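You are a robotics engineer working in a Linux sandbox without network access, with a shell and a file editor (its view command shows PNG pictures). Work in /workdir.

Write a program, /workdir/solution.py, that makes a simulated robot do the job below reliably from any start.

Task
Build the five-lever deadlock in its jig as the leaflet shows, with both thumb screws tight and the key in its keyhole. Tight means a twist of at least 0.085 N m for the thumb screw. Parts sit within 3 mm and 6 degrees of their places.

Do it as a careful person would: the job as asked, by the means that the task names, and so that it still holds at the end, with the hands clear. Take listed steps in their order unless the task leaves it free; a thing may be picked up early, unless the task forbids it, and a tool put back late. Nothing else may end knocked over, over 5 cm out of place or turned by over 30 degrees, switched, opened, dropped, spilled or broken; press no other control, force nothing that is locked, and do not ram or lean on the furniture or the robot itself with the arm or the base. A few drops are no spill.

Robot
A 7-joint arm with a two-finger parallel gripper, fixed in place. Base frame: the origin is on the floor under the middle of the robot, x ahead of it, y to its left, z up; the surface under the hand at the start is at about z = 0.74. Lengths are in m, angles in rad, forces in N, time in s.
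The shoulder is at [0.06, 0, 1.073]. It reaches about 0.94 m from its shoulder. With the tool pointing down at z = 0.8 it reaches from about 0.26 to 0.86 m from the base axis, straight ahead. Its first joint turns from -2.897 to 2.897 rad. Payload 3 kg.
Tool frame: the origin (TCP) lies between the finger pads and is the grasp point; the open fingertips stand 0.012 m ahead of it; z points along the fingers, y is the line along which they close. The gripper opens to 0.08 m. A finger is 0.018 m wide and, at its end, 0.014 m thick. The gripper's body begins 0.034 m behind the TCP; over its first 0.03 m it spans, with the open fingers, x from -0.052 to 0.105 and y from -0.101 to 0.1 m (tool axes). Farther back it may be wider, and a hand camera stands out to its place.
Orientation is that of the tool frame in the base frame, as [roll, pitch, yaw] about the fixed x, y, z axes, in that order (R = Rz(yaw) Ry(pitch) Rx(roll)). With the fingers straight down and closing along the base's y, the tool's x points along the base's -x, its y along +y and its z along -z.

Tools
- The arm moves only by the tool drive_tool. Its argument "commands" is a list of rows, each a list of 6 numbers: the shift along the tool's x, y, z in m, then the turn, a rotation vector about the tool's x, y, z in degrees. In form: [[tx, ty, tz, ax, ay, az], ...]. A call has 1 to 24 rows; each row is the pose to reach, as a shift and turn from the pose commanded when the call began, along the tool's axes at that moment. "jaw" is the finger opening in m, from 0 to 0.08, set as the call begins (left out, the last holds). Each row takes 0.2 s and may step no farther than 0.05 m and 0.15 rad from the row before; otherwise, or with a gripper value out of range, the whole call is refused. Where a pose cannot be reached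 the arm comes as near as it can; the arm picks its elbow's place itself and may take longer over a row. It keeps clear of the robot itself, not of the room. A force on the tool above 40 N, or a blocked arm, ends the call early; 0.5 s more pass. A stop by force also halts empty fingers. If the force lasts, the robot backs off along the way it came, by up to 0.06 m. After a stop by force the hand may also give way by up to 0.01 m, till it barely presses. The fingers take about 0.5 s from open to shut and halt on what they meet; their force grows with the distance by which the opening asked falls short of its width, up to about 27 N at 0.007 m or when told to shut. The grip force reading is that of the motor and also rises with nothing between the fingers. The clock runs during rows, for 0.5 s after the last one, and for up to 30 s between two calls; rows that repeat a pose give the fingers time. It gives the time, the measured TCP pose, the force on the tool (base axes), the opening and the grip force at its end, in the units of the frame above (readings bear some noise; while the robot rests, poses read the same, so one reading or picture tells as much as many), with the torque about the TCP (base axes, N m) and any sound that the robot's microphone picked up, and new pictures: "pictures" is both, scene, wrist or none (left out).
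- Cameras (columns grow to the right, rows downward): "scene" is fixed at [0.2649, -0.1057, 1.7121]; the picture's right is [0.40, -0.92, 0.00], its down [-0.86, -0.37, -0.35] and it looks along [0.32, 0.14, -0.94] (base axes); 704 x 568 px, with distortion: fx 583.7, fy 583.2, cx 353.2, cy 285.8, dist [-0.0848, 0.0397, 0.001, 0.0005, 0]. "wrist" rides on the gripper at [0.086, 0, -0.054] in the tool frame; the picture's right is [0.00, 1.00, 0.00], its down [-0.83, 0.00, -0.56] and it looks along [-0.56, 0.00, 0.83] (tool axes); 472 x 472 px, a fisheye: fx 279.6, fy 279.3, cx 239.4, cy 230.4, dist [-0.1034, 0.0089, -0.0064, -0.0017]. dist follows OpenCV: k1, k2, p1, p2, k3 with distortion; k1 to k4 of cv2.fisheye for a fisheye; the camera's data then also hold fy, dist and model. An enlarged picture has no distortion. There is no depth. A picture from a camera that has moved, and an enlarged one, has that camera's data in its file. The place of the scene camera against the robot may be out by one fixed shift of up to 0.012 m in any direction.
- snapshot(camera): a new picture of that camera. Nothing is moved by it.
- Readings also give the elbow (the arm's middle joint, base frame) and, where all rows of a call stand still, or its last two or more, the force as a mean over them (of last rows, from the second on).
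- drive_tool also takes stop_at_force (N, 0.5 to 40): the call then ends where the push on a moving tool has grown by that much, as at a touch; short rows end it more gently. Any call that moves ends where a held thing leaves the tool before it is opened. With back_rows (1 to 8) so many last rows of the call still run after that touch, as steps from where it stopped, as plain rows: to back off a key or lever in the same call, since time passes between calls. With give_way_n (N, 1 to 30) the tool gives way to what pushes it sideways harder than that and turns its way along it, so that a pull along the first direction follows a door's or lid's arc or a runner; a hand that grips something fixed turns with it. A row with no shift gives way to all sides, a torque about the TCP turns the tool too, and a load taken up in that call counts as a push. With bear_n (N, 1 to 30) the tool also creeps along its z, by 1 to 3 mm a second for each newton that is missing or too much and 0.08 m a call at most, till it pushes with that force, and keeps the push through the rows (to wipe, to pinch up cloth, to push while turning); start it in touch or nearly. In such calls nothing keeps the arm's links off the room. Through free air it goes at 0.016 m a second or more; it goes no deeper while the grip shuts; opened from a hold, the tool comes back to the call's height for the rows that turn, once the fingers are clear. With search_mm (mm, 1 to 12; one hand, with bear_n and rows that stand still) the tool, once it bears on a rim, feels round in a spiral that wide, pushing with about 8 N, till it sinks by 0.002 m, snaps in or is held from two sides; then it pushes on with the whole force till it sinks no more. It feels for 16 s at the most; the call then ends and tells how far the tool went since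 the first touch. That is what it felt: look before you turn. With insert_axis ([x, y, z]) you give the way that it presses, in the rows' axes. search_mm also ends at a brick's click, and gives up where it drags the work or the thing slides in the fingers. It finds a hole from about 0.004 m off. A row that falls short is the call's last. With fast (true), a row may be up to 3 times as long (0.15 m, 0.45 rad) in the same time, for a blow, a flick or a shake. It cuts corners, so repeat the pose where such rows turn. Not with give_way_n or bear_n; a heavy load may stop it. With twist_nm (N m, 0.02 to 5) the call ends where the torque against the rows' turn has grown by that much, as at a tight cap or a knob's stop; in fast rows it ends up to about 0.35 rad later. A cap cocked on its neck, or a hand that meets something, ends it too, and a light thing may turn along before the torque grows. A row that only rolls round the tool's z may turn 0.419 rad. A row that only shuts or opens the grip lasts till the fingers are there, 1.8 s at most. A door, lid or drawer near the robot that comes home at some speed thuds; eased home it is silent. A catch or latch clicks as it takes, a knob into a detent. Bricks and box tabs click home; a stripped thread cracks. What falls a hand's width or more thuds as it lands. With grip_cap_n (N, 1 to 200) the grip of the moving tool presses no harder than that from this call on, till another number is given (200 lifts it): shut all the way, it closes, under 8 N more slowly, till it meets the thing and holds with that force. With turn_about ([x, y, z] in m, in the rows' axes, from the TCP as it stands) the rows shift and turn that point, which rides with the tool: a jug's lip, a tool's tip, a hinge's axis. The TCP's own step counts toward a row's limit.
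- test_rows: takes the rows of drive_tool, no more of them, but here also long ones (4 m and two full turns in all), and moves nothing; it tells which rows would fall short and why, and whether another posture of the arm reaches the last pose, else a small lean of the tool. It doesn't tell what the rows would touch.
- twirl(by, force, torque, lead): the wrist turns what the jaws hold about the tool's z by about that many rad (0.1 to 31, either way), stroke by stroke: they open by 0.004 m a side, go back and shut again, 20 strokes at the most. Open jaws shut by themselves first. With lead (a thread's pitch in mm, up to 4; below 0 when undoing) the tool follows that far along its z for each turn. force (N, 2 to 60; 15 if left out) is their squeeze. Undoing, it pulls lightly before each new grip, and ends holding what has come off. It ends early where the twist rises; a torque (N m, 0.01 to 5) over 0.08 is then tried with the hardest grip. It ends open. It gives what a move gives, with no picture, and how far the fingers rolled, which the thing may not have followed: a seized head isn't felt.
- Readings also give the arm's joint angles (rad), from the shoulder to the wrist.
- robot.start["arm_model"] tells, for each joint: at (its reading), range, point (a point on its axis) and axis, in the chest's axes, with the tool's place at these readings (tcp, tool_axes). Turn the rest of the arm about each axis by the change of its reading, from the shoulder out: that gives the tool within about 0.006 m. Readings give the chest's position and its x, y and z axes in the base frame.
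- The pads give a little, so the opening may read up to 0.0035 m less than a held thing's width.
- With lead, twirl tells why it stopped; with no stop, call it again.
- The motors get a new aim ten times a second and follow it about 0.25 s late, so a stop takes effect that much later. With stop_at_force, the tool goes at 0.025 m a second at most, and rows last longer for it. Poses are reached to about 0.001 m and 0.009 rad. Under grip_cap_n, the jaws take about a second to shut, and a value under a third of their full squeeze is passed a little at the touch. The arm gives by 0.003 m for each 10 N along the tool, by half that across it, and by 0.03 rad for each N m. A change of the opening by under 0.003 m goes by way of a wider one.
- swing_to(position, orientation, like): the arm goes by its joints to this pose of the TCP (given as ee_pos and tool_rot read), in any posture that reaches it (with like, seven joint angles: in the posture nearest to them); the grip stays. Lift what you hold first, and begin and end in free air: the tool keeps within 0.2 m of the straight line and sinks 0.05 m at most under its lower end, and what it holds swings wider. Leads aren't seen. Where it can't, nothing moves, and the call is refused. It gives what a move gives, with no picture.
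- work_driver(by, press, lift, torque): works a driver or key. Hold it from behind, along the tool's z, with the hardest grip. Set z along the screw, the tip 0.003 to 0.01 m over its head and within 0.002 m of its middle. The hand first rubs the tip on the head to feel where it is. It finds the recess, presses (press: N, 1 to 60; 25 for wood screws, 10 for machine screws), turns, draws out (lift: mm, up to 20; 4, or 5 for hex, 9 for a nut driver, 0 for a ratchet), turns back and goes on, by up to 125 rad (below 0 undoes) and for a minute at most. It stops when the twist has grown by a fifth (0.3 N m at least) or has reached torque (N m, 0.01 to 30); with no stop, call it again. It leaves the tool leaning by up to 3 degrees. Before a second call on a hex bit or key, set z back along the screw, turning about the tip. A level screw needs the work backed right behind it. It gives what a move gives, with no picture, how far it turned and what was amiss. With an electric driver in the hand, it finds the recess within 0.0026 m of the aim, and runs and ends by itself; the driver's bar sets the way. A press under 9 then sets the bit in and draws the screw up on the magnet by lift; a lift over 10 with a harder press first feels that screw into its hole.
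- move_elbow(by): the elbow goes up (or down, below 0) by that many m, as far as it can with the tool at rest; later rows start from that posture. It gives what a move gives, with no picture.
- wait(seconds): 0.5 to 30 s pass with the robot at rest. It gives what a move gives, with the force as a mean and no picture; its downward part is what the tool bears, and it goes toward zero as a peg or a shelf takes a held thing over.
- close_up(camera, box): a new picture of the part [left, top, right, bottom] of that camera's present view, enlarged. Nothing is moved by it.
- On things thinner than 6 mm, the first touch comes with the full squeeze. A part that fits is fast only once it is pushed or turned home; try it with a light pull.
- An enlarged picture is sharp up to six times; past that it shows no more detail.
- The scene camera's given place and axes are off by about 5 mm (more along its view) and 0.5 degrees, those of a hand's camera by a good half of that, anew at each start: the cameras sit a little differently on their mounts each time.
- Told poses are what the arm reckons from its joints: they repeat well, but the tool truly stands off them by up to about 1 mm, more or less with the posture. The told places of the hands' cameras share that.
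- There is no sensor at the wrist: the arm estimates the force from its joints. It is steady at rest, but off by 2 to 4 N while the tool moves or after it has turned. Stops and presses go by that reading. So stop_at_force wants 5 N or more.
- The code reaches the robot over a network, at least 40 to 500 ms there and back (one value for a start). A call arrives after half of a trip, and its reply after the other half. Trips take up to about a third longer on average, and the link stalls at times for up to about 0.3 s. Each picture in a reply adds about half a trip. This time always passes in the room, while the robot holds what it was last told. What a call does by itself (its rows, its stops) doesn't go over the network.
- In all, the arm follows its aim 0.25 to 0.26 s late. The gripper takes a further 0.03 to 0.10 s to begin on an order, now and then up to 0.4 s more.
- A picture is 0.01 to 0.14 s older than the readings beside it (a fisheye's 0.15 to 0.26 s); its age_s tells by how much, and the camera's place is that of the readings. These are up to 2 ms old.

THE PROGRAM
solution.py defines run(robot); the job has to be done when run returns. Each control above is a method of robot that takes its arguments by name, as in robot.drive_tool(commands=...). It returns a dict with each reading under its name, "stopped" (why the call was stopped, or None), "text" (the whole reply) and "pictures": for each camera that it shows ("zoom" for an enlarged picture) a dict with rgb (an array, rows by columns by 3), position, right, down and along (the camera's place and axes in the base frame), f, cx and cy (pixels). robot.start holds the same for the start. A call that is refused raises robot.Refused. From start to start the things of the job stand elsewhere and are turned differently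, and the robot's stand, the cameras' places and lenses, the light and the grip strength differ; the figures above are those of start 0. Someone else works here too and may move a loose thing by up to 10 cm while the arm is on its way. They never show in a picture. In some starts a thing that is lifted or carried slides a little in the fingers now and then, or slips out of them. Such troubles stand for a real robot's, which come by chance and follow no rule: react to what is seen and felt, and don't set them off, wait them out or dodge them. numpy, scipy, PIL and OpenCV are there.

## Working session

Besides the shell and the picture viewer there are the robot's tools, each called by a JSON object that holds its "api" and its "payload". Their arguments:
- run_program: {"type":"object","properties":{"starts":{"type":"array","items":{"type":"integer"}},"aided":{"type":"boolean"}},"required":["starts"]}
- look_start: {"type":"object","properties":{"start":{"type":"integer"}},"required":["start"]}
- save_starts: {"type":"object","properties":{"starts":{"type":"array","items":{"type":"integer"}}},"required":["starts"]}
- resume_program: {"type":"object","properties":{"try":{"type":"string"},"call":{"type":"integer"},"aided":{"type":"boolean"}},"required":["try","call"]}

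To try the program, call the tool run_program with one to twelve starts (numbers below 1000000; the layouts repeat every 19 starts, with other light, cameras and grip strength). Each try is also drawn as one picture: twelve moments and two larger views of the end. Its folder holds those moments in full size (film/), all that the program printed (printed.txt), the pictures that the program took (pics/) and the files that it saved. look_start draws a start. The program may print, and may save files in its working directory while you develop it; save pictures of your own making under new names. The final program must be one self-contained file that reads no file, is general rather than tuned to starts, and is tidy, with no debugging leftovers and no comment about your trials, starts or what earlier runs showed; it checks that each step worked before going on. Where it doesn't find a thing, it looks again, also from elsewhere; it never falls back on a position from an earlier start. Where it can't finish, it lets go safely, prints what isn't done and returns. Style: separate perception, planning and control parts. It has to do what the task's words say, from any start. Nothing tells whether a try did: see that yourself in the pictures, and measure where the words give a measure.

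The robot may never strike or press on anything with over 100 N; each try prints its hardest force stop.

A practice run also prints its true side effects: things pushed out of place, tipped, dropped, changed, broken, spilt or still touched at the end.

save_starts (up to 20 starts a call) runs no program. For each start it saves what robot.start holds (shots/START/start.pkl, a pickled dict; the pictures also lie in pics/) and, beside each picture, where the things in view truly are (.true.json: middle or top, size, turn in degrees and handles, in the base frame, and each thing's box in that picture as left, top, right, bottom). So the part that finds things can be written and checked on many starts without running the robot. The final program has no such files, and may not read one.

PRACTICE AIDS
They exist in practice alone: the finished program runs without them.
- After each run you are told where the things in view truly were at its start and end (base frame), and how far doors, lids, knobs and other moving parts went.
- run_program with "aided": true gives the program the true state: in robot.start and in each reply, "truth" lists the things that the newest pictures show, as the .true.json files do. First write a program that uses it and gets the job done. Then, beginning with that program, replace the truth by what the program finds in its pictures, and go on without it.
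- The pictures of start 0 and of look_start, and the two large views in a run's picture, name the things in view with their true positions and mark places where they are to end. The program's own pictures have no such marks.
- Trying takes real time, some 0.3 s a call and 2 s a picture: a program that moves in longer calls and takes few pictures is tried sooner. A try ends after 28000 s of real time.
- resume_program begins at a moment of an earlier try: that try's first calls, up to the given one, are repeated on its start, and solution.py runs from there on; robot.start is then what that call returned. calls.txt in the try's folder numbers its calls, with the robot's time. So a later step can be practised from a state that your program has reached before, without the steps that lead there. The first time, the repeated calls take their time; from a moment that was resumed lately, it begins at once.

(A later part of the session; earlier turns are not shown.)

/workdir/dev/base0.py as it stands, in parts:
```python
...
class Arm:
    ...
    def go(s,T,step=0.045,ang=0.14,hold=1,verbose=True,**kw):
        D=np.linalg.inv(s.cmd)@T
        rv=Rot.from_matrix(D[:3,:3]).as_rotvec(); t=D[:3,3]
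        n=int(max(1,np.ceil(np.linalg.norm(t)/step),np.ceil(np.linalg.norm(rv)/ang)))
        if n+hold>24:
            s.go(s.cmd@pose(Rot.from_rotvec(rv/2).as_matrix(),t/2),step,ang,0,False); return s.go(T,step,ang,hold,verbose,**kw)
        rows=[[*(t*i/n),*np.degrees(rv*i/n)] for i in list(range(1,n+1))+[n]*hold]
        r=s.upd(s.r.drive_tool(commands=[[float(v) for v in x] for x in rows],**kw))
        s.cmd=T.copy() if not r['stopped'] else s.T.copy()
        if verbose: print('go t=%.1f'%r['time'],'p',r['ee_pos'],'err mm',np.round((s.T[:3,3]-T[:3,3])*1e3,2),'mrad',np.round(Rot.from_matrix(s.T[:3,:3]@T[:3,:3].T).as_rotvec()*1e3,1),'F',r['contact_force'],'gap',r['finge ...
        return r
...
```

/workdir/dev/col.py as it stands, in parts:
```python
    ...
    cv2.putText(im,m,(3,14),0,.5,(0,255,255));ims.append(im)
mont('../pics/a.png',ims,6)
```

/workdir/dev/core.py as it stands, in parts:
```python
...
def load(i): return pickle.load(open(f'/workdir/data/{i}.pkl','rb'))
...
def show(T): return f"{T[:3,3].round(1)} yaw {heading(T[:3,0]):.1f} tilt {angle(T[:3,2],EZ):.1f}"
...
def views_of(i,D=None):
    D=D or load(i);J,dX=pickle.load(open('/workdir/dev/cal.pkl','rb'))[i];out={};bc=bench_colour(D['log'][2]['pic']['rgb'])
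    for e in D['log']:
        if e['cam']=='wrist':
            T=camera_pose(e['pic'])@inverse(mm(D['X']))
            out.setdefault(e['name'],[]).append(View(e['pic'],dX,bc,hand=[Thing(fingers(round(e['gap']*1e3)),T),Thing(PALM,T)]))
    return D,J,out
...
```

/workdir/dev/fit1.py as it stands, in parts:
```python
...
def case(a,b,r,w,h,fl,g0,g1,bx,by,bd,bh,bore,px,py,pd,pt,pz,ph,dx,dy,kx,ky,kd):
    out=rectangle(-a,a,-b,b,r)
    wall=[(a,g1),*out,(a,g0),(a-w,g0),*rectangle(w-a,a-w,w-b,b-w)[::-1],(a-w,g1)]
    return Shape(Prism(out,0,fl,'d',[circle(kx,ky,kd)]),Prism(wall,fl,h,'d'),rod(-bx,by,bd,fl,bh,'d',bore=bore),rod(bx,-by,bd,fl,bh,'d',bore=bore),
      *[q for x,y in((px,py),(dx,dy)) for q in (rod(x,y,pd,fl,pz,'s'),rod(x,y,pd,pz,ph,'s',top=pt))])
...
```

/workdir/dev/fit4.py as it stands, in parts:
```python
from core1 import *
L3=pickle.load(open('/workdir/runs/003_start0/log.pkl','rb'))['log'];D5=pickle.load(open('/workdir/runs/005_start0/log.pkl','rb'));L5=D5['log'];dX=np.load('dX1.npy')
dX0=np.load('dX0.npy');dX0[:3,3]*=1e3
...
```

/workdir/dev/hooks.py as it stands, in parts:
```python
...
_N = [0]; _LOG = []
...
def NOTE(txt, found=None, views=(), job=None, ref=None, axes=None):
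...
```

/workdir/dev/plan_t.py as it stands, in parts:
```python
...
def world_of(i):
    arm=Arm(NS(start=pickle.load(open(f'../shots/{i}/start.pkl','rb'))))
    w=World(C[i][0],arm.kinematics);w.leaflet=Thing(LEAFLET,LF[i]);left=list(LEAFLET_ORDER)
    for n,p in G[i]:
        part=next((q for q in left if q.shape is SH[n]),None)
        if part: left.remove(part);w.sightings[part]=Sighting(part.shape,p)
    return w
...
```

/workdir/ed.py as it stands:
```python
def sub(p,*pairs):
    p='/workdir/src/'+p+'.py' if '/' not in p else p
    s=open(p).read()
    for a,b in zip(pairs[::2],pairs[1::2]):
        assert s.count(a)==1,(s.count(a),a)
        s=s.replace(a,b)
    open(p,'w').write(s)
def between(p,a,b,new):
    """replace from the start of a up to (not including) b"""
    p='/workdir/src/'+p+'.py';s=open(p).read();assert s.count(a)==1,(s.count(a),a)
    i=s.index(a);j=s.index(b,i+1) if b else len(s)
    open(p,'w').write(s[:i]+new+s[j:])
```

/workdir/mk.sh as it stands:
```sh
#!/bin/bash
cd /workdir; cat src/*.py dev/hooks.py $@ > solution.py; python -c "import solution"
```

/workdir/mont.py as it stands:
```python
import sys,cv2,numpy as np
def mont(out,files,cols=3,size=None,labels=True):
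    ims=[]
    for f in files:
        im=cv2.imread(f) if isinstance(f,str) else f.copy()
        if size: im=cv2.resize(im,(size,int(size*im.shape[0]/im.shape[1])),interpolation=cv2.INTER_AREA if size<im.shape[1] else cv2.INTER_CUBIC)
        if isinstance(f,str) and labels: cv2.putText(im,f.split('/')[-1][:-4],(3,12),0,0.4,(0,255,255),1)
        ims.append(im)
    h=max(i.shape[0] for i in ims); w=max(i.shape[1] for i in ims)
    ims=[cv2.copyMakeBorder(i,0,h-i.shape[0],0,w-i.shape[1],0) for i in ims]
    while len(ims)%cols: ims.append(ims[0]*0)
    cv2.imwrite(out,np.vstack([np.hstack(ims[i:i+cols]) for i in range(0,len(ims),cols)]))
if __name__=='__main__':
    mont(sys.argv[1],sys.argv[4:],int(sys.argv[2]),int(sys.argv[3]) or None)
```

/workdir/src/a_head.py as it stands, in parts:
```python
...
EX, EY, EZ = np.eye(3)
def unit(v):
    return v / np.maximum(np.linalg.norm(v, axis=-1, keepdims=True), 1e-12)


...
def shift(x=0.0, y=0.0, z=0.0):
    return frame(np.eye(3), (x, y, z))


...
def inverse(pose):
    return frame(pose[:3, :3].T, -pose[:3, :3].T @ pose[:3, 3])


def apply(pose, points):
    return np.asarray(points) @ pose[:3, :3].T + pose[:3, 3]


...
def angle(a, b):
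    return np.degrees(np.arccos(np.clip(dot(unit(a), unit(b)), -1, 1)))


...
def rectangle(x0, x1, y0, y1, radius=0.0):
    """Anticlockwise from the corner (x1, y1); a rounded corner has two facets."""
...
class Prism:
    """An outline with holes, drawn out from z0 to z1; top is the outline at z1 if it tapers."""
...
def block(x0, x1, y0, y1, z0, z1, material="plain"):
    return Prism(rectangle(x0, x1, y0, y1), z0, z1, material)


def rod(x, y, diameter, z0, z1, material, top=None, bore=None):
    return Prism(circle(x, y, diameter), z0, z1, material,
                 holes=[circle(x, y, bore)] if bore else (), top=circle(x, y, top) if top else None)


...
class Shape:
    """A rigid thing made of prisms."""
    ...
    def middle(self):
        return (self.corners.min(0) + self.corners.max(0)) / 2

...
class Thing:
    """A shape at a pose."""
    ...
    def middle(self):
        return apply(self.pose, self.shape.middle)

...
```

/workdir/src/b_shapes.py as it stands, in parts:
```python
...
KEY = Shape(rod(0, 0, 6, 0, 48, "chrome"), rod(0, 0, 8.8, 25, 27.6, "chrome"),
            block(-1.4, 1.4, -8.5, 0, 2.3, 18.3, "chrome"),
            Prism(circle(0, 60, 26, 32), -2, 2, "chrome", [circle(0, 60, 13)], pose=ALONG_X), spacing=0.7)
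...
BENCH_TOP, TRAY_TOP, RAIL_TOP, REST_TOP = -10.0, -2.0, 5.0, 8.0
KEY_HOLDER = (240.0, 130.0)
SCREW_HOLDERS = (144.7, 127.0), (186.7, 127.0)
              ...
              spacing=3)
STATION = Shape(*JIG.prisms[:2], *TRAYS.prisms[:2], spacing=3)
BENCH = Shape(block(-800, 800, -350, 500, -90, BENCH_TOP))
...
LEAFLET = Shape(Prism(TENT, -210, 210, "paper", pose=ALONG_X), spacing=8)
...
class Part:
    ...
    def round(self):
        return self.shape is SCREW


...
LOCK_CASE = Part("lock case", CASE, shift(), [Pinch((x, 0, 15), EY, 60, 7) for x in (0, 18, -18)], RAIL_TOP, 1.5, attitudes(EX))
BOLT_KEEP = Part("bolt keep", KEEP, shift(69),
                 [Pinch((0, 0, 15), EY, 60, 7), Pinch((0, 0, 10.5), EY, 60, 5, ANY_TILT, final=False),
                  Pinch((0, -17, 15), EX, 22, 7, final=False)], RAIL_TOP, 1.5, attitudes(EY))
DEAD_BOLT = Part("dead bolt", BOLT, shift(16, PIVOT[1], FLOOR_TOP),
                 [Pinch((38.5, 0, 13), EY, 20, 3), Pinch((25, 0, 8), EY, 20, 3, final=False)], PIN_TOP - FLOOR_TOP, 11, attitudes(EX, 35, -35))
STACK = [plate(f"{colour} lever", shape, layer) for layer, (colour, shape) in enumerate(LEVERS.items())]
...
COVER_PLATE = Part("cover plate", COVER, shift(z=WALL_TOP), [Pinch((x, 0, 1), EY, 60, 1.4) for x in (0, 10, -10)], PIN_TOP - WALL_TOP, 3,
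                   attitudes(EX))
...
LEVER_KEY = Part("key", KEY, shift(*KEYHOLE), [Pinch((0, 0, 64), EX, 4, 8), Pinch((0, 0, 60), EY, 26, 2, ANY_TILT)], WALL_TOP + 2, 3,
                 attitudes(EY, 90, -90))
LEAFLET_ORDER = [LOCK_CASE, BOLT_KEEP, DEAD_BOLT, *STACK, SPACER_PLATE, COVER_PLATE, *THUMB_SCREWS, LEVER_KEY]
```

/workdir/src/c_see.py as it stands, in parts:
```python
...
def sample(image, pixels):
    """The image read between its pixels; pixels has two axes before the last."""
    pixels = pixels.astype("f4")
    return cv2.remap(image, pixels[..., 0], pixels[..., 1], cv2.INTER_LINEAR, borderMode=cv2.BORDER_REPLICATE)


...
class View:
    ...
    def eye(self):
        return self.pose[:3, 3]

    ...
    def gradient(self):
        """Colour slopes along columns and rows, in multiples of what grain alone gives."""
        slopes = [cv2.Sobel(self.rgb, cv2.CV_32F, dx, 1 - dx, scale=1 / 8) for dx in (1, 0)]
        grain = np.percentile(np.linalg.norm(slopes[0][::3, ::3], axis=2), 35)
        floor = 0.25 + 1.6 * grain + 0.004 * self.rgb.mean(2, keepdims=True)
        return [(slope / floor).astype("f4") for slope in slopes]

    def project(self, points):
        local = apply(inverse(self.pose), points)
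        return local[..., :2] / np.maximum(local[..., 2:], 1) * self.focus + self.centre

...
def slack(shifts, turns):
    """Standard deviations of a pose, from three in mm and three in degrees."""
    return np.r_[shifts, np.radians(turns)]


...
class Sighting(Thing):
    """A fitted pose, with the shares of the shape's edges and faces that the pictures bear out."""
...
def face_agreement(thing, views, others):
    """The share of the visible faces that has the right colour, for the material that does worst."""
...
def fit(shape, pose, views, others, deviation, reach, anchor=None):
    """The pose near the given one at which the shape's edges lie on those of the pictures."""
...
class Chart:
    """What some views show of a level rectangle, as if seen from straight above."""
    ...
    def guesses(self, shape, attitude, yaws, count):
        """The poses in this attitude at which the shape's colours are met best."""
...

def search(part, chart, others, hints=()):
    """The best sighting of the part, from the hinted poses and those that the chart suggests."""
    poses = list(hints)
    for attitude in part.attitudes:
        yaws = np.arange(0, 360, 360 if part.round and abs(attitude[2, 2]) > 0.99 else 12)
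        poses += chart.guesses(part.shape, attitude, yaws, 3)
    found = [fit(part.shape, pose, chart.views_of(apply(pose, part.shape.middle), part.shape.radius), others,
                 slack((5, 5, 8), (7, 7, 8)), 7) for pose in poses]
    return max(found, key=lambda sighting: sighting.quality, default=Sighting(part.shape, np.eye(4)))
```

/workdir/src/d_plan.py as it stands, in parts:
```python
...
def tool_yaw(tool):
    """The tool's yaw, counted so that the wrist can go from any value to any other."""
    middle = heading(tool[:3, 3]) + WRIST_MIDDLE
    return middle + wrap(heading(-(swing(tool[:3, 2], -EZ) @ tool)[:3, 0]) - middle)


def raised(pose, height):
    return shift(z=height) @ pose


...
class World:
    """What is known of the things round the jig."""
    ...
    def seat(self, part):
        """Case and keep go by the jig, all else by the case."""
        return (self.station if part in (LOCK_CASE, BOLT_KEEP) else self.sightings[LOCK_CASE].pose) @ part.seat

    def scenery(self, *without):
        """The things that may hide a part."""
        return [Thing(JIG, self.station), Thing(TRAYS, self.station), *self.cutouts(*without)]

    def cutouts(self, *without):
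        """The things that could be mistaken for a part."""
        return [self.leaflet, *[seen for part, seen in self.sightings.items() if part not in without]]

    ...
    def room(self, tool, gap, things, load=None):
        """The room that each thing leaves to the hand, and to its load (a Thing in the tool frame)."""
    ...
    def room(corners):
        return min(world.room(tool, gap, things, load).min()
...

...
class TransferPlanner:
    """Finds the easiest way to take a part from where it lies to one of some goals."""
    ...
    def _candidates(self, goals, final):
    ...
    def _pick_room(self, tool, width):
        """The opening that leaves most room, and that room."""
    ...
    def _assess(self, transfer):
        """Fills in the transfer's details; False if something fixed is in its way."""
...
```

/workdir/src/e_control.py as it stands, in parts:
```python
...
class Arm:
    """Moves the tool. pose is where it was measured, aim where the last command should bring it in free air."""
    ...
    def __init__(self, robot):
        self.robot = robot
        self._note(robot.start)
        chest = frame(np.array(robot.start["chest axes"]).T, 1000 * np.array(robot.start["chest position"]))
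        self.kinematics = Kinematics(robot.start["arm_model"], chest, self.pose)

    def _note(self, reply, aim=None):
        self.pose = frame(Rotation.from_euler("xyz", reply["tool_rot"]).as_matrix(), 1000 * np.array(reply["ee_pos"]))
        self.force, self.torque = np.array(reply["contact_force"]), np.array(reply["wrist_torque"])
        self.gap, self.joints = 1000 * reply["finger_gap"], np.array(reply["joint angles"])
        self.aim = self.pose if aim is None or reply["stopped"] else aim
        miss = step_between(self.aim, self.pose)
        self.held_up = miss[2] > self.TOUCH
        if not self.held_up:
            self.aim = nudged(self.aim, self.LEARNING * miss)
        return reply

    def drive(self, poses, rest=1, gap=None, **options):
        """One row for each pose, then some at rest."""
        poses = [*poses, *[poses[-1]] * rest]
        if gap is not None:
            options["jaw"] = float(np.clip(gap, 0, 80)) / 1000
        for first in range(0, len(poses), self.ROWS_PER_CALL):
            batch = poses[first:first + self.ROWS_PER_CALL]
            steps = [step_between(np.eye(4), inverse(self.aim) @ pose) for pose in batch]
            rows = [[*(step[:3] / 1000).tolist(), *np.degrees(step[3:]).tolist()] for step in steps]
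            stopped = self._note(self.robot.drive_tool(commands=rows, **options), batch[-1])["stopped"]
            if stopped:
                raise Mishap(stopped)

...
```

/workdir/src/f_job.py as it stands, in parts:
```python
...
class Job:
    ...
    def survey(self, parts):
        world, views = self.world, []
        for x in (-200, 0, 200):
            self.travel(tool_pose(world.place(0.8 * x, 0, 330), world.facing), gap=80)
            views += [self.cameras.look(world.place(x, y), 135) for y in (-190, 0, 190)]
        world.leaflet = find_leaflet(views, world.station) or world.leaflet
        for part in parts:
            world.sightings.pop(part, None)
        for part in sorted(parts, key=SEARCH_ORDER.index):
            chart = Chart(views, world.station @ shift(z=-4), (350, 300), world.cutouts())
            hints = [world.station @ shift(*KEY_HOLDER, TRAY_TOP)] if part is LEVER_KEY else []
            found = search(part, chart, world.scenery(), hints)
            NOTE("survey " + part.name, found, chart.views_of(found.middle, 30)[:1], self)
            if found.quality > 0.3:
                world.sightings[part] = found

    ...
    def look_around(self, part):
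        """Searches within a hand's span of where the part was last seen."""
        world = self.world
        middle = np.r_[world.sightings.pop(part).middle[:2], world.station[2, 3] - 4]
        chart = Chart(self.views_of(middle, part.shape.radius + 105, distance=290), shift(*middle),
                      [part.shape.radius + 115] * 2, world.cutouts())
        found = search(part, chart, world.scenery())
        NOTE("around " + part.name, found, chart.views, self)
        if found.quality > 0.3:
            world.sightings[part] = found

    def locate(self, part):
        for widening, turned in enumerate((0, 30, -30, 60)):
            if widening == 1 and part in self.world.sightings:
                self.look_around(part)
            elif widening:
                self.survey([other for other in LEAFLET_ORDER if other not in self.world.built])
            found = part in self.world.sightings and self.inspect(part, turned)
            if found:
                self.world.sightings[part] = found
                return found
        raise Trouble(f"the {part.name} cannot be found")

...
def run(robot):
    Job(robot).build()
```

```bash
cd /workdir && tail -n +15 runs/012*/notes.txt | cut -c1-400
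```

```text
15 c32 inspect lock case e0.63 f0.99 [-160.9 -92.3 -2.3] y-35.3 t8.1
16 c34 hover lock case e0.61 f0.89 d[-0. -0.1 -0.1][-0.1 -0. 0.]
17 c40 gripped err[-0.3 -0.4 0.2][-0. 0.1 0.1] F[-0.9 -1. 1.3] gap 59.8
18 c42 in hand lock case e0.54 f0.91 d[0. -0.1 0.][-0.1 -0. 0.]
19 c44 in hand lock case e0.57 f0.98 d[0. 0. 0.][0. 0. 0.]
20 c45 base e0.53 f0.86 d[0. -0.6 -0.1][0. 0. 0.2]
21 c49 above err[-0. 0.1 6.1][-0.1 0. -0.3] F[0.6 -0.3 -0.6] gap 59.8
22 c51 down 0.0 True err[-0. 0.2 4.6][0.1 0.5 -0.3] F[0.5 -0.7 5.8] gap 59.8
23 c52 in hand lock case e0.57 f0.97 d[0. -0. -0.][0. -0. 0.]
24 c60 inspect lock case e0.68 f0.99 [-1.2 0. 3.] y0.3 t2.9
25 c60 seat lock case e0.68 f0.99 d[-1.2 0. 3.][-0.1 2.9 0.3]
26 c64 inspect bolt keep e0.73 f0.81 [16.8 -111.3 -9.6] y53.1 t0.1
27 c66 hover bolt keep e0.77 f0.92 d[0.1 -0. -0.3][0. -0.1 -0.]
28 c74 gripped err[0. 0.2 -0.5][0.4 0.2 -0.] F[1.1 -0.5 0.1] gap 59.4
29 c76 in hand bolt keep e0.67 f0.81 d[0.4 -0.3 -0.2][-0. -0. 0.]
30 c78 in hand bolt keep e0.78 f0.98 d[0. -0. -0.][-0. -0.1 -0.]
31 c79 base e0.57 f0.44 d[0.4 -0.2 -0.2][-0. -0. -0.]
32 c82 above err[-0. 0. 5.8][0.1 0.1 -0.1] F[0.9 0.7 -1.8] gap 59.4
33 c84 down 0.0 True err[-1.1 0.4 3.8][-0. 0. 0.] F[-3.3 0.5 3.9] gap 59.4
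34 c85 in hand bolt keep e0.70 f0.99 d[-0.1 0. 0.][-0. -0. 0.]
35 c91 inspect bolt keep e0.74 f0.95 [68.3 0.4 0.4] y-0.1 t0.1
36 c91 seat bolt keep e0.74 f0.95 d[-0.7 0.4 0.4][-0. 0.1 -0.1]
37 c95 inspect dead bolt e0.66 f1.00 [-178. 20.2 -1.9] y152.3 t0.5
38 c97 hover dead bolt e0.67 f1.00 d[0.2 -0.1 -0.3][-0.1 0.1 -0.]
39 c104 gripped err[-0. -0.4 0.1][-0.1 -0. -0.3] F[0.1 -2.6 2.1] gap 19.5
40 c106 in hand dead bolt e0.62 f1.00 d[0.6 -0.4 -0.7][-0. -0.2 -0.6]
41 c109 in hand dead bolt e0.65 f1.00 d[0.1 0. -0.1][-0.1 0.5 0.1]
42 c110 base e0.59 f0.91 d[0.3 -0.1 0.4][-0. -0. 0.]
43 c114 above err[0.1 0.3 24.5][0. -0.1 -0.] F[1.9 2.3 -2.9] gap 19.5
44 c120 down 9.8 False err[0.1 -0.3 10.9][-0.1 0.3 0.1] F[3.1 3.7 -0.5] gap 19.5
45 c121 in hand dead bolt e0.64 f1.00 d[-0. 0.1 0.1][-0.1 -0.1 0.]
46 c127 inspect dead bolt e0.62 f0.98 [13.4 5.5 5.] y0.6 t2.6
47 c127 seat dead bolt e0.62 f0.98 d[-1.5 -0.6 0.4][0.9 -0.4 0.2]
48 c131 inspect red lever e0.83 f0.96 [210.8 20. 8.6] y0.0 t0.7
49 c134 hover red lever e0.82 f0.99 d[0.5 -0.4 0.1][-0.1 0.1 -0.]
50 c142 gripped err[0.4 -0.3 0.1][0. -0.3 0.] F[0. -2.3 3.6] gap 22.7
51 c144 in hand red lever e0.79 f0.98 d[1.4 0. -0.3][-0.6 -0.5 -0.3]
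52 c146 in hand red lever e0.82 f1.00 d[0.2 0. -0.1][-0.6 0.3 -0.2]
53 c147 base e0.58 f0.89 d[0.7 0.2 0.2][0.1 -0. -0.2]
54 c155 above err[-0.5 -0.1 21.5][0.2 0.1 -0.1] F[0.5 -0.5 2.2] gap 22.7
55 c157 down 18.0 True err[0.5 0.6 19.4][0.3 0.1 -0.2] F[4.1 0.5 5.3] gap 22.7
56 c158 in hand red lever e0.82 f0.98 d[0.1 0. -0.1][-0.6 0.1 -0.2]
57 c164 inspect red lever e0.75 f0.97 [-25.3 5.3 6.3] y-1.4 t0.7
58 c164 seat red lever e0.75 f0.97 d[1.6 -0.6 -3.5][0.8 -3. -1.7]
59 c168 inspect white lever e0.85 f0.95 [136.4 -40.3 8.6] y0.9 t0.6
60 c170 hover white lever e0.87 f0.96 d[0.3 -0.3 -0.1][-0.2 0.1 -0.]
61 c177 gripped err[0.1 -0.3 0.3][-0.1 0. -0.1] F[1.1 -1.1 1.7] gap 23.1
62 c179 in hand white lever e0.79 f0.45 d[1.2 -0.2 -0.2][-0.3 0.1 0.1]
63 c181 in hand white lever e0.83 f0.74 d[0.2 0. -0.1][-0.1 0.1 0.]
64 c182 base e0.35 f0.80 d[1.1 0.8 0.9][-0. 0. -0.1]
65 c190 above err[0.3 -0.5 19.2][0. -0.1 -0.] F[-0.2 -1.6 1.9] gap 23.1
66 c192 down 14.2 False err[-0.3 0.6 15.3][0. -0.1 -0.] F[-0.1 -2. 4.9] gap 23.1
67 c193 in hand white lever e0.83 f0.74 d[-0. 0. -0.2][-0. -0.6 -0.]
68 c199 inspect white lever e0.77 f0.96 [-25.5 5.2 8.4] y0.8 t1.0
69 c199 seat white lever e0.77 f0.96 d[1.2 -0.7 -3.8][1.1 -2.8 0.4]
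70 c203 inspect blue lever e0.80 f0.93 [210.9 82.1 8.5] y-0.0 t0.3
71 c206 hover blue lever e0.83 f0.97 d[0.3 -0.3 -0.1][-0. -0.1 -0.]
72 c212 gripped err[0.1 0.1 -0.1][-0. 0. 0.1] F[-0.2 -0.3 3.1] gap 22.7
73 c214 in hand blue lever e0.75 f0.95 d[1.1 -0.5 -0.2][-0.6 -0.6 0.]
74 c216 in hand blue lever e0.76 f0.97 d[0.3 -0. -0.2][-0.7 0.3 -0.2]
75 c217 base e0.45 f0.84 d[1. 0.4 0.9][-0.2 0. 0.6]
76 c225 above err[0.3 0.5 16.4][-0.2 0.4 0.] F[0.4 -0.7 1.8] gap 22.7
77 c227 down 13.1 False err[-0.2 0.7 13.3][0. -0.1 -0.] F[0.6 -0.6 2.5] gap 22.7
78 c228 in hand blue lever e0.77 f0.97 d[0.1 0. -0.1][-0.5 0. -0.2]
79 c234 inspect blue lever e0.73 f0.92 [-25.3 5.3 10.9] y-3.7 t0.7
80 c234 seat blue lever e0.73 f0.92 d[1.3 -0.6 -3.7][0.7 -2.9 -4.1]
81 c238 inspect black lever e0.79 f0.98 [211. -41.9 8.6] y-0.0 t0.5
82 c240 hover black lever e0.83 f1.00 d[0.4 -0.2 -0.][-0.2 0. -0.]
83 c247 gripped err[-0.2 0.3 0.][-0.1 0.2 0.1] F[0.8 -1.7 1.5] gap 22.9
84 c249 in hand black lever e0.79 f0.88 d[1.4 -0.6 -0.4][-0.4 -0.2 0.]
85 c250 STOPPED drive_tool stopped in row 11: the held thing left the tool; the commanded pose is now the measured one F[-0.9, 2.2, 1.1]
86 c250 MISHAP stopped in row 11: the held thing left the tool; the commanded pose is now the measured one
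87 c256 inspect black lever e0.33 f0.19 [52.7 5.7 2.5] y-12.6 t26.2
88 c260 around black lever e0.00 f0.00 [-16.9 -605.3 -748.9] y90.1 t0.0
89 c272 survey cover plate e0.84 f0.98 [-183.6 101.9 9.] y0.1 t0.6
90 c272 survey green lever e0.83 f0.97 [128.4 14.3 5.5] y2.9 t4.6
91 c272 survey black lever e0.00 f0.00 [-16.9 -605.3 -748.9] y90.1 t0.0
92 c272 survey spacer plate e0.80 f0.86 [134.7 82.1 8.4] y-0.3 t1.4
93 c272 survey thumb screw 1 e0.81 f0.95 [-67.1 -121.2 -10.2] y0.8 t1.0
94 c272 survey thumb screw 2 e0.79 f1.00 [-94.4 41. -2.6] y-1.2 t1.2
95 c272 survey key e0.59 f0.96 [-5.7 39.7 3.1] y90.2 t20.2
96 c284 survey cover plate e0.84 f0.95 [-183.6 101.5 8.8] y0.1 t0.3
97 c284 survey green lever e0.83 f0.97 [128.3 14.2 5.7] y2.9 t4.1
98 c284 survey black lever e0.00 f0.00 [-16.9 -605.3 -748.9] y90.1 t0.0
99 c284 survey spacer plate e0.79 f0.86 [134.6 82.2 7.9] y-0.4 t1.7
100 c284 survey thumb screw 1 e0.83 f0.96 [-67.2 -121.4 -10.] y-0.7 t0.9
101 c284 survey thumb screw 2 e0.79 f1.00 [-94.7 41. -2.4] y-2.2 t1.9
102 c284 survey key e0.60 f0.87 [239.7 130.9 -3.1] y0.2 t0.2
```

```bash
cd /workdir/dev; cat > q.py <<'E'
from core import *
acc=[]
for i in (1,3,4,5,6,11,12):
    D,J,V=views_of(i)
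    for v in V['jig']:
        x,y=np.meshgrid(np.arange(-72,102,.125),np.arange(-42,42,.125))
        im=sample(v.colour,v.project(apply(J,np.stack([x,y,x*0+5],-1))));acc.append(im.mean(2)/np.median(im))
a=np.mean(acc,0)
def edges(p,o):
    g=np.gradient(p);k=[j for j in range(2,len(g)-2) if abs(g[j])>abs(g[j-1]) and abs(g[j])>=abs(g[j+1]) and abs(g[j])>.004]
    return ' '.join(f'{o+j*.125:.2f}({g[j]*100:.1f})' for j in k)
print('x',edges(a[(42-26)*8:(42-12)*8].mean(0),-72));print('y',edges(a[:,30*8:50*8].mean(1),-42));print('y keep',edges(a[:,136*8:146*8].mean(1),-42))
r=glob.glob('../runs/012*')[0]
top=cv2.cvtColor(np.clip((a-.6)*400,0,255).astype('u1'),cv2.COLOR_GRAY2BGR)
b=np.hstack([cv2.imread(f'{r}/n{n}.jpg') for n in ('087_0','087_1','064_0')])
cv2.imwrite('../pics/a.png',np.vstack([top,b[:,:top.shape[1]]]))
E
python q.py
```

```text
x -68.88(-0.5) -67.38(0.6) -65.75(1.0) -54.88(-1.0) -52.75(7.9) -50.88(-4.6) -49.12(-2.2) -46.75(0.8) 49.25(-1.8) 52.75(9.4) 55.12(-8.5) 57.88(0.5) 76.75(-1.9) 79.25(2.5) 80.88(9.8) 82.75(-8.3) 84.88(0.4) 100.50(-0.4)
y -38.88(-0.4) -37.62(-0.5) -37.38(-0.5) -36.75(-0.6) -36.25(-0.6) -33.88(7.0) -31.88(-7.3) -29.00(1.7) 27.00(-0.6) 30.12(2.4) 31.88(2.9) 33.75(-7.5) 35.75(1.0)
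y keep -37.50(-0.6) -36.88(-0.6) -36.25(-0.6) -33.62(9.3) -31.75(-11.4) -29.00(2.4) 26.62(-0.8) 27.38(-0.6) 29.38(2.1) 30.00(2.7) 31.88(4.2) 33.88(-10.0) 35.88(1.7)
```

View /workdir/pics/a.png

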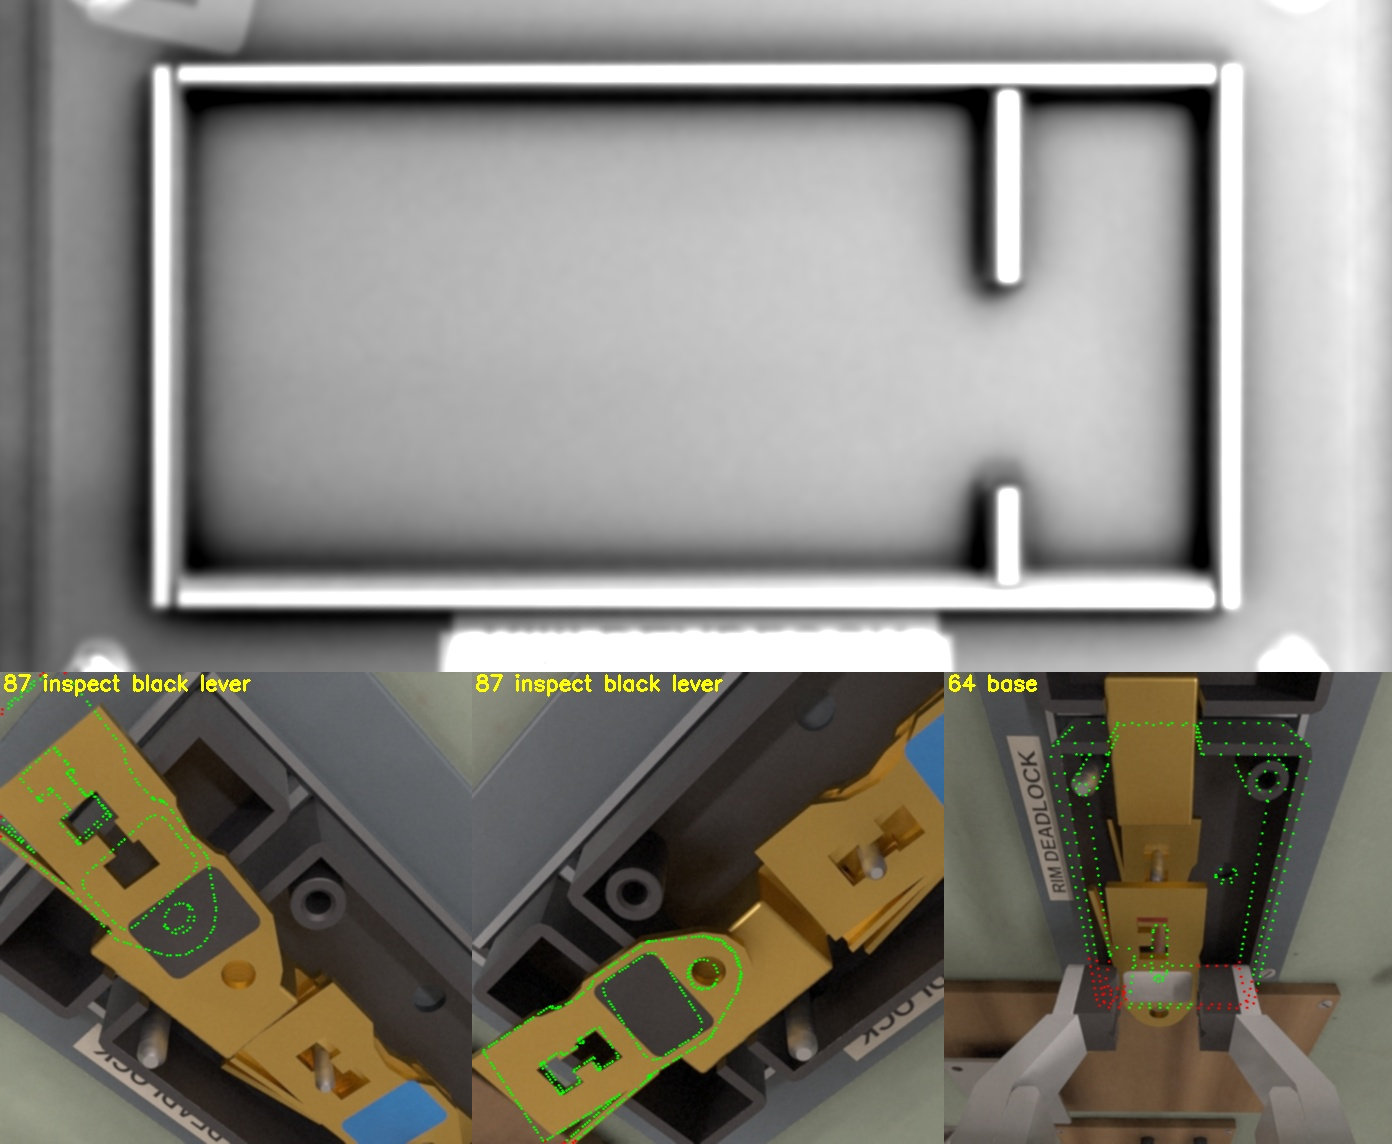

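```bash
cd /workdir && python - <<'E'
from ed import *
import pickle,numpy as np
C=pickle.load(open('dev/cal.pkl','rb'));S=np.eye(4);S[0,3]=1
pickle.dump({i:(C[i][0]@S,C[i][1]) for i in range(19)},open('dev/cal.pkl','wb'))
between('b_shapes','KEY_HOLDER =','STATION =','''KEY_HOLDER = (239.0, 130.0)
SCREW_HOLDERS = (143.7, 127.0), (185.7, 127.0)
JIG = Shape(block(-68.7, 96.7, -51.8, 51.8, BENCH_TOP, 0, "slate"), block(-17.07, 45.07, 38.4, 47.5, 0.3, 0.4, "white"),
            *[rod(x, y, 7.1, 0, 0.3, "steel") for x in (-62.1, 90.1) for y in (-45, 45)],
            block(-54, 82, 31, 34, 0, RAIL_TOP), block(-54, 82, -34, -31, 0, RAIL_TOP),
            block(-54, -51, -31, 31, 0, RAIL_TOP), block(79, 82, -31, 31, 0, RAIL_TOP),
            block(51, 55, -31, -7, 0, RAIL_TOP), block(51, 55, 19, 31, 0, RAIL_TOP))
TRAYS = Shape(block(-247.5, -84.5, -86, 150, BENCH_TOP, TRAY_TOP, "wood"),
              block(113, 276, -86, 150, BENCH_TOP, TRAY_TOP, "wood"),
              block(-221.5, -146, 88.5, 117.5, TRAY_TOP, REST_TOP, "black"),
              *[block(x - 20, x + 20, y - 5.35, y + 5.35, TRAY_TOP, REST_TOP, "black")
                for x in (155.6, 231.6) for y in (-42, 20, 82)],
              *[rod(x, y, 13, TRAY_TOP, 9.6, "black", bore=6) for x, y in SCREW_HOLDERS],
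              Prism(rectangle(230, 248, 115, 139), TRAY_TOP, 18, "black", [rectangle(235, 243, 120, 134)]),
              spacing=3)
''')
sub('b_shapes','KEEP, shift(69)','KEEP, shift(67)')
sub('d_plan','''        """Case and keep go by the jig, all else by the case."""
        return (self.station if part in (LOCK_CASE, BOLT_KEEP) else self.sightings[LOCK_CASE].pose) @ part.seat
''','''        return self.station @ part.seat
''')
between('c_see','def search(',None,'''def along_ray(shape, pose, views, others):
    """The pose, slid along the first view's line of sight to where the other views agree with it best."""
    ray = unit(views[0].eye - apply(pose, shape.middle))
    slides = np.arange(-36, 37, 6)
    scores = np.array([face_agreement(Thing(shape, shift(*slide * ray) @ pose), views[1:], others) for slide in slides])
    best = np.flatnonzero(scores >= scores.max() - 0.05)
    return shift(*slides[best[len(best) // 2]] * ray) @ pose


def search(part, chart, others, hints=()):
    """The best sighting of the part, from the hinted poses and those that the chart suggests."""
    shape, loose = part.shape, slack((5, 5, 8), (7, 7, 8))

    def views_of(pose):
        return chart.views_of(apply(pose, shape.middle), shape.radius)

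    found = [fit(shape, pose, views_of(pose), others, loose, 7) for pose in hints]
    for attitude in part.attitudes:
        yaws = np.arange(0, 360, 360 if part.round and abs(attitude[2, 2]) > 0.99 else 12)
        for pose in chart.guesses(shape, attitude, yaws, 3):
            views = views_of(pose)
            sighting = fit(shape, pose, views[:1], others if len(views) == 1 else (), loose, 7)
            if len(views) == 1:
                found.append(sighting)
            elif sighting.quality > 0.25:
                found.append(fit(shape, along_ray(shape, sighting.pose, views, ()), views, others, loose, 7))
    return max(found, key=lambda sighting: sighting.quality, default=Sighting(shape, np.eye(4)))
''')
sub('f_job','''            hints = [world.station @ shift(*KEY_HOLDER, TRAY_TOP)] if part is LEVER_KEY else []
            found = search(part, chart, world.scenery(), hints)
''','''            holder = world.station @ shift(*KEY_HOLDER, TRAY_TOP)
            found = part is LEVER_KEY and fit(KEY, holder, chart.views_of(holder[:3, 3], 40), world.scenery(),
                                              slack((2, 2, 1), (2, 2, 5)), 4)
            if not found or found.quality < 0.4:
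                found = search(part, chart, world.scenery())
''')
between('f_job','        chart = Chart(self.views_of(middle','    def locate','''        views = self.views_of(middle, part.shape.radius + 105, distance=290)
        for uncovered in ([], [other for other in world.built if other.shape is not part.shape]):
            chart = Chart(views, shift(*middle), [part.shape.radius + 115] * 2, world.cutouts(*uncovered))
            found = search(part, chart, world.scenery())
            NOTE("around " + part.name, found, chart.views, self)
            if found.quality > 0.4:
                world.sightings[part] = found
                return

''')
E
cat > nt.sh <<'E'
#!/bin/bash
# compact notes of the latest run(s)
cd /workdir/runs; n=${1:-$(ls | tail -1 | cut -c1-3)}
for d in $n*; do echo "== $d"; grep -Ev "${2:-survey|hover}" $d/notes.txt | sed -E 's/ c[0-9]+ / /; s/-0\. /0 /g; s/-0\.\]/0]/g; s/\. / /g; s/\.\]/]/g; s/([ [-])0\./\1./g; s/ (lever|plate)//' | cut -c1-330; done
E
chmod +x nt.sh; ./mk.sh
```

```text
(no output)
```

{"api": "run_program", "payload": {"starts": [3]}}

```text
start 3: the program ran to its end; ended at 266 s after 175 calls; force stops 0; side effects: none; picture: runs/013_start3/film.png
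truly, at the start (base frame, m): lock case middle [0.512, 0.144, 0.76], turned -125.0 degrees; bolt keep middle [0.495, -0.034, 0.75], turned -37.0 degrees; dead bolt middle [0.626, 0.161, 0.757], turned 62.0 degrees; red lever middle [0.628, -0.249, 0.759], turned -90.0 degrees; white lever middle [0.568, -0.174, 0.759], turned -89.0 degrees; blue lever middle [0.69, -0.249, 0.759], turned -90.0 degrees; black lever middle [0.566, -0.249, 0.759], turned -90.0 degrees; green lever middle [0.622, -0.167, 0.759], turned -87.0 degrees; spacer plate middle [0.688, -0.173, 0.759], turned -90.0 degrees; cover plate middle [0.708, 0.166, 0.759], turned -90.0 degrees; lever key middle [0.736, -0.257, 0.784], turned -90.0 degrees; thumb screw middle [0.485, 0.05, 0.75], turned -50.0 degrees; thumb screw middle [0.646, 0.077, 0.758], turned 77.0 degrees; contact rotor middle [0.426, -0.408, 0.757], turned -90.0 degrees; detent ring middle [0.426, -0.352, 0.752], turned -90.0 degrees; switch base middle [0.419, -0.468, 0.76], turned -78.0 degrees
truly, at the end (base frame, m): lock case middle [0.605, -0.019, 0.763], turned -90.0 degrees; bolt keep middle [0.606, -0.085, 0.76], turned -90.0 degrees; dead bolt middle [0.611, -0.035, 0.761], turned -90.0 degrees; red lever middle [0.609, -0.245, 0.749], turned -96.0 degrees; white lever middle [0.568, -0.174, 0.759], turned -89.0 degrees; blue lever middle [0.69, -0.249, 0.759], turned -90.0 degrees; black lever middle [0.566, -0.249, 0.759], turned -90.0 degrees; green lever middle [0.622, -0.167, 0.759], turned -87.0 degrees; spacer plate middle [0.688, -0.173, 0.759], turned -90.0 degrees; cover plate middle [0.708, 0.166, 0.759], turned -90.0 degrees; lever key middle [0.736, -0.257, 0.784], turned -90.0 degrees; thumb screw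 middle [0.485, 0.05, 0.75], turned -50.0 degrees; thumb screw middle [0.646, 0.077, 0.758], turned 77.0 degrees; face cap middle [0.496, -0.364, 0.753], turned -90.0 degrees; detent ring middle [0.426, -0.352, 0.752], turned -90.0 degrees; ignition housing middle [0.496, -0.447, 0.769], turned -100.0 degrees
ne 1636, in run
    try: _run(r)
         ~~~~^^^
  File "solution.py", line 1586, in run
    Job(robot).build()
    ~~~~~~~~~~~~~~~~^^
  File "solution.py", line 1578, in build
    self.mount(part)
    ~~~~~~~~~~^^^^^^
  File "solution.py", line 1563, in mount
    action, transfer = self.plan(part)
                       ~~~~~~~~~^^^^^^
  File "solution.py", line 1551, in plan
    raise Trouble(f"the hand cannot get at the {mover.name}")
<run_path>.Trouble: the hand cannot get at the red lever

sim 266 s, cpu 34 s, 175 calls
```

```bash
cd /workdir && ./nt.sh "" "survey|hover|gripped|above"
```

```text
== 013_start3
1 jig e0.76 f0.91 [0 0 0] y0.0 t0.0
15 inspect lock case e0.64 f0.99 [-162 -92.4 -2.3] y-35.3 t8.2
18 in hand lock case e0.55 f0.93 d[.2 -.3 -.6][-.1 .3 -.1]
19 in hand lock case e0.57 f0.96 d[0 0 0][-.1 0 0]
20 base e0.62 f0.84 d[.4 -.5 .3][0 0 .1]
22 down .0 False err[.1 .2 .7][.1 0 .1] F[-.2 -1 .3] gap 59.8
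23 in hand lock case e0.57 f0.97 d[-.1 0 0][0 -.1 .1]
24 inspect lock case e0.67 f0.99 [-.5 -.7 .4] y-.1 t0.0
25 seat lock case e0.67 f0.99 d[-.5 -.7 .4][0 0 -.1]
26 inspect bolt keep e0.72 f0.80 [15.6 -111.3 -9.7] y53.1 t0.1
29 in hand bolt keep e0.68 f0.81 d[.4 0 -.2][0 -.3 0]
30 in hand bolt keep e0.76 f0.97 d[-.1 0 .1][.1 .1 0]
31 base e0.56 f0.28 d[.4 -.1 -.2][0 0 -.1]
33 down .0 False err[-.5 .2 1][-.1 .1 0] F[-.4 3.3 -.2] gap 59.4
34 in hand bolt keep e0.78 f0.99 d[.2 0 -.1][-.1 0 0]
35 inspect bolt keep e0.72 f0.95 [67.2 -.7 .5] y0.0 t0.0
36 seat bolt keep e0.72 f0.95 d[.2 -.7 .5][0 0 0]
37 inspect dead bolt e0.66 f1.00 [-178.9 20.2 -1.7] y152.3 t0.3
40 in hand dead bolt e0.65 f1.00 d[.6 -.4 -.4][0 -.2 -.1]
41 inspect dead bolt e0.61 f1.00 [-175.4 -179.8 -9.6] y89.7 t0.1
44 in hand dead bolt e0.67 f1.00 d[.4 -.1 .7][0 -.1 -.1]
45 in hand dead bolt e0.66 f1.00 d[.1 0 -.3][.1 .5 0]
46 base e0.63 f0.91 d[.3 .1 -.1][0 0 0]
48 down 9.7 False err[0 .2 9.6][.1 -.1 .1] F[1.6 .9 -2.3] gap 19.1
49 in hand dead bolt e0.66 f1.00 d[0 0 .2][0 -.1 0]
50 inspect dead bolt e0.61 f0.97 [17.2 5.5 2.8] y0.1 t0.7
51 seat dead bolt e0.61 f0.97 d[1.2 -.5 .3][.7 .2 .1]
52 inspect red e0.82 f0.97 [209.8 20 8.6] y0.0 t0.6
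55 in hand red e0.05 f0.26 d[-1.4 .7 -.2][0 -1.5 .1]
56 MISHAP the red does not sit in the fingers as it should
57 inspect red e0.81 f0.99 [205.5 2.8 -1.4] y-6.0 t0.8
```

```bash
cd /workdir && cat >> dev/hooks.py <<'E'
_plan = Job.plan
def _p(self, part, *a):
    w = self.world
    pickle.dump((w.station, w.leaflet.pose, {p.name: s.pose for p, s in w.sightings.items()}, [p.name for p in w.built], part.name, {k: v for k, v in self.arm.robot.start.items() if k != 'pictures'}), open(f'w{_N[0]:03d}.pkl', 'wb'))
    r = _plan(self, part, *a); tr = r[-1] if isinstance(r, tuple) else r
    NOTE(f"PLAN {describe(tr, w)}")
    return r
def describe(tr, w):
    return f"{tr.part.name} to {apply(inverse(w.station),tr.goal[:3,3]).round()} p{tr.part.pinches.index(tr.pinch)} cost{tr.cost:.0f} o{tr.opening-tr.pinch.width:.0f} f{tr.fall:.1f} t{angle((tr.source@tr.grip)[:3,2],-EZ):.0f}/{angle((tr.goal@tr.grip)[:3,2],-EZ):.0f} y{tool_yaw(tr.source@tr.grip)-w.facing:.0f}/{tool_yaw(tr.goal@tr.grip)-w.facing:.0f} {[b.name for b in tr.blockers] or ''}"
Job.plan = _p
E
cat >> dev/core.py <<'E'
from types import SimpleNamespace as NS
exec((lambda s:s[s.index('def describe'):s.index('Job.plan = _p')])(open('/workdir/dev/hooks.py').read()))
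PN={p.name:p for p in LEAFLET_ORDER}
def wload(pat):
    J,L,S,B,n,st=pickle.load(open(sorted(glob.glob('/workdir/runs/'+pat))[-1],'rb'))
    w=World(J,Arm(NS(start=st)).kinematics);w.leaflet=Thing(LEAFLET,L);w.sightings={PN[k]:Sighting(PN[k].shape,p) for k,p in S.items()};w.built=[PN[k] for k in B]
    return w,PN[n]
def rlog(pat): return pickle.load(open(glob.glob('/workdir/runs/'+pat+'/log.pkl')[0],'rb'))
def why(w,part,goals=None,final=True,n=8):
    P=TransferPlanner(w,part);names=['bench','neigh','leaf','jig','trays','leaf2']+[p.name for p in w.sightings if p is not part]
    f=lambda r:'IK' if r[0]==-np.inf else {names[k]:round(float(r[k]),1) for k in np.flatnonzero(r<1.5)}
    for t in sorted(P._candidates(goals or [w.seat(part)],final),key=lambda t:t.cost)[:n]:
        o,r=P._pick_room(t.source@t.grip,t.pinch.width);ok=P._assess(t)
        print('  ',ok,describe(t,w),f(r),f(w.room(raised(t.goal@t.grip,t.fall),t.release_gap,P.things)))
E
cd dev; grep -E "^5[345] " ../runs/013*/notes.txt; cat > q.py <<'E'
from plan_t import *
st,L=rlog('013*')
for n,kw,r in L[-11:-6]: print(n,len(kw.get('commands',[])),r.get('finger_gap'),r.get('grip_force'),r['text'].split('chest axes')[-1][70:])
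for i,p in ((3,DEAD_BOLT),(1,COVER_PLATE),(8,COVER_PLATE),(15,COVER_PLATE),(2,DEAD_BOLT),(8,DEAD_BOLT),(13,DEAD_BOLT),(0,STACK[2])):
    w=world_of(i);print(i,p.name,show(inverse(w.station)@w.sightings[p].pose),np.linalg.norm(w.sightings[p].middle[:2]-[60,0]));
    for q in LEAFLET_ORDER[:LEAFLET_ORDER.index(p)]: w.sightings[q]=Sighting(q.shape,w.seat(q));w.built.append(q)
    why(w,p,n=2)
E
python q.py
```

```text
53 c161 hover red lever e0.86 f0.98 d[0.6 -0.2 0.3][-0.1 0.1 -0.]
54 c167 gripped err[0.1 -0.5 -0.4][0.2 0.1 -0.1] F[0. -1.6 1.7] gap 22.9
55 c169 in hand red lever e0.05 f0.26 d[-1.4 0.7 -0.2][-0. -1.5 0.1]
drive_tool 2 0.0384 0.0 
drive_tool 2 0.0384 0.1 
drive_tool 3 0.0229 42.1 
drive_tool 6 0.0 28.8 
close_up 0 None None 
3 dead bolt [-179.3   20.5   -1.9] yaw 152.3 tilt 0.2 588.1932882596304
   False dead bolt to [16.  6.  2.] p0 cost1 o14 f0.0 t0/0 y62/-90  {'neigh': 0.4} {'lock case': -1.1, 'bolt keep': -1.2}
   False dead bolt to [16.  6.  2.] p0 cost3 o14 f0.0 t0/0 y-118/90  IK {'lock case': -1.1, 'bolt keep': -1.2}
1 cover plate [-183.9  102.8    8.2] yaw -0.1 tilt 0.5 824.4334428576727
   False cover plate to [ 0.  0. 21.] p0 cost0 o14 f0.0 t0/0 y90/90  IK {}
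   False cover plate to [ 0.  0. 21.] p0 cost3 o14 f0.0 t0/0 y-90/-90  IK IK
8 cover plate [-178.5   93.9    8.5] yaw -0.7 tilt 0.5 857.9869385218142
   False cover plate to [-0.  0. 21.] p0 cost1 o14 f0.0 t1/0 y89/90  IK {}
   False cover plate to [-0.  0. 21.] p0 cost3 o14 f0.0 t1/0 y-91/-90  IK IK
15 cover plate [-193.2  102.     8. ] yaw 0.4 tilt 0.2 765.757372161029
   False cover plate to [-0.  0. 21.] p0 cost1 o14 f0.0 t0/0 y90/90  {'leaf': 0.1} {}
   False cover plate to [-0.  0. 21.] p0 cost3 o14 f0.0 t0/0 y-90/-90  IK {}
2 dead bolt [-55.8 171.  -10.6] yaw 15.1 tilt 0.7 866.0132370386272
   False dead bolt to [16.  6.  2.] p0 cost1 o14 f0.0 t1/0 y105/90  IK {'lock case': -1.1, 'bolt keep': -1.2}
   False dead bolt to [16.  6.  2.] p0 cost2 o14 f0.0 t1/0 y-75/-90  IK {'lock case': -1.1, 'bolt keep': -1.2}
8 dead bolt [-51.2 143.5  -4.5] yaw -137.7 tilt 6.2 852.7750811309465
   False dead bolt to [16.  6.  2.] p0 cost1 o14 f0.0 t6/0 y-48/90  IK {'lock case': -1.1, 'bolt keep': -1.2}
   False dead bolt to [16.  6.  2.] p0 cost2 o14 f0.0 t6/0 y132/-90  IK {'lock case': -1.1, 'bolt keep': -1.2}
13 dead bolt [-197.1   -1.    -1.8] yaw 138.3 tilt 0.1 637.532445910919
   False dead bolt to [16.  6.  3.] p0 cost1 o14 f0.0 t0/0 y48/-90  {'neigh': -15.6} {'lock case': -1.1, 'bolt keep': -1.2}
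   False dead bolt to [16.  6.  3.] p0 cost4 o14 f0.0 t0/0 y228/90  IK {'lock case': -1.1, 'bolt keep': -1.2}
0 blue lever [209.9  82.2   8.6] yaw -0.0 tilt 0.1 646.7335639326475
   False blue lever to [-26.   6.  10.] p0 cost1 o14 f0.0 t0/0 y90/90  {'trays': 0.4, 'key': -4.1} {'lock case': -1.1}
   False blue lever to [-26.   6.  10.] p0 cost1 o14 f0.0 t4/4 y90/90  {'trays': 0.4, 'key': -3.4} {'lock case': -1.1}
```

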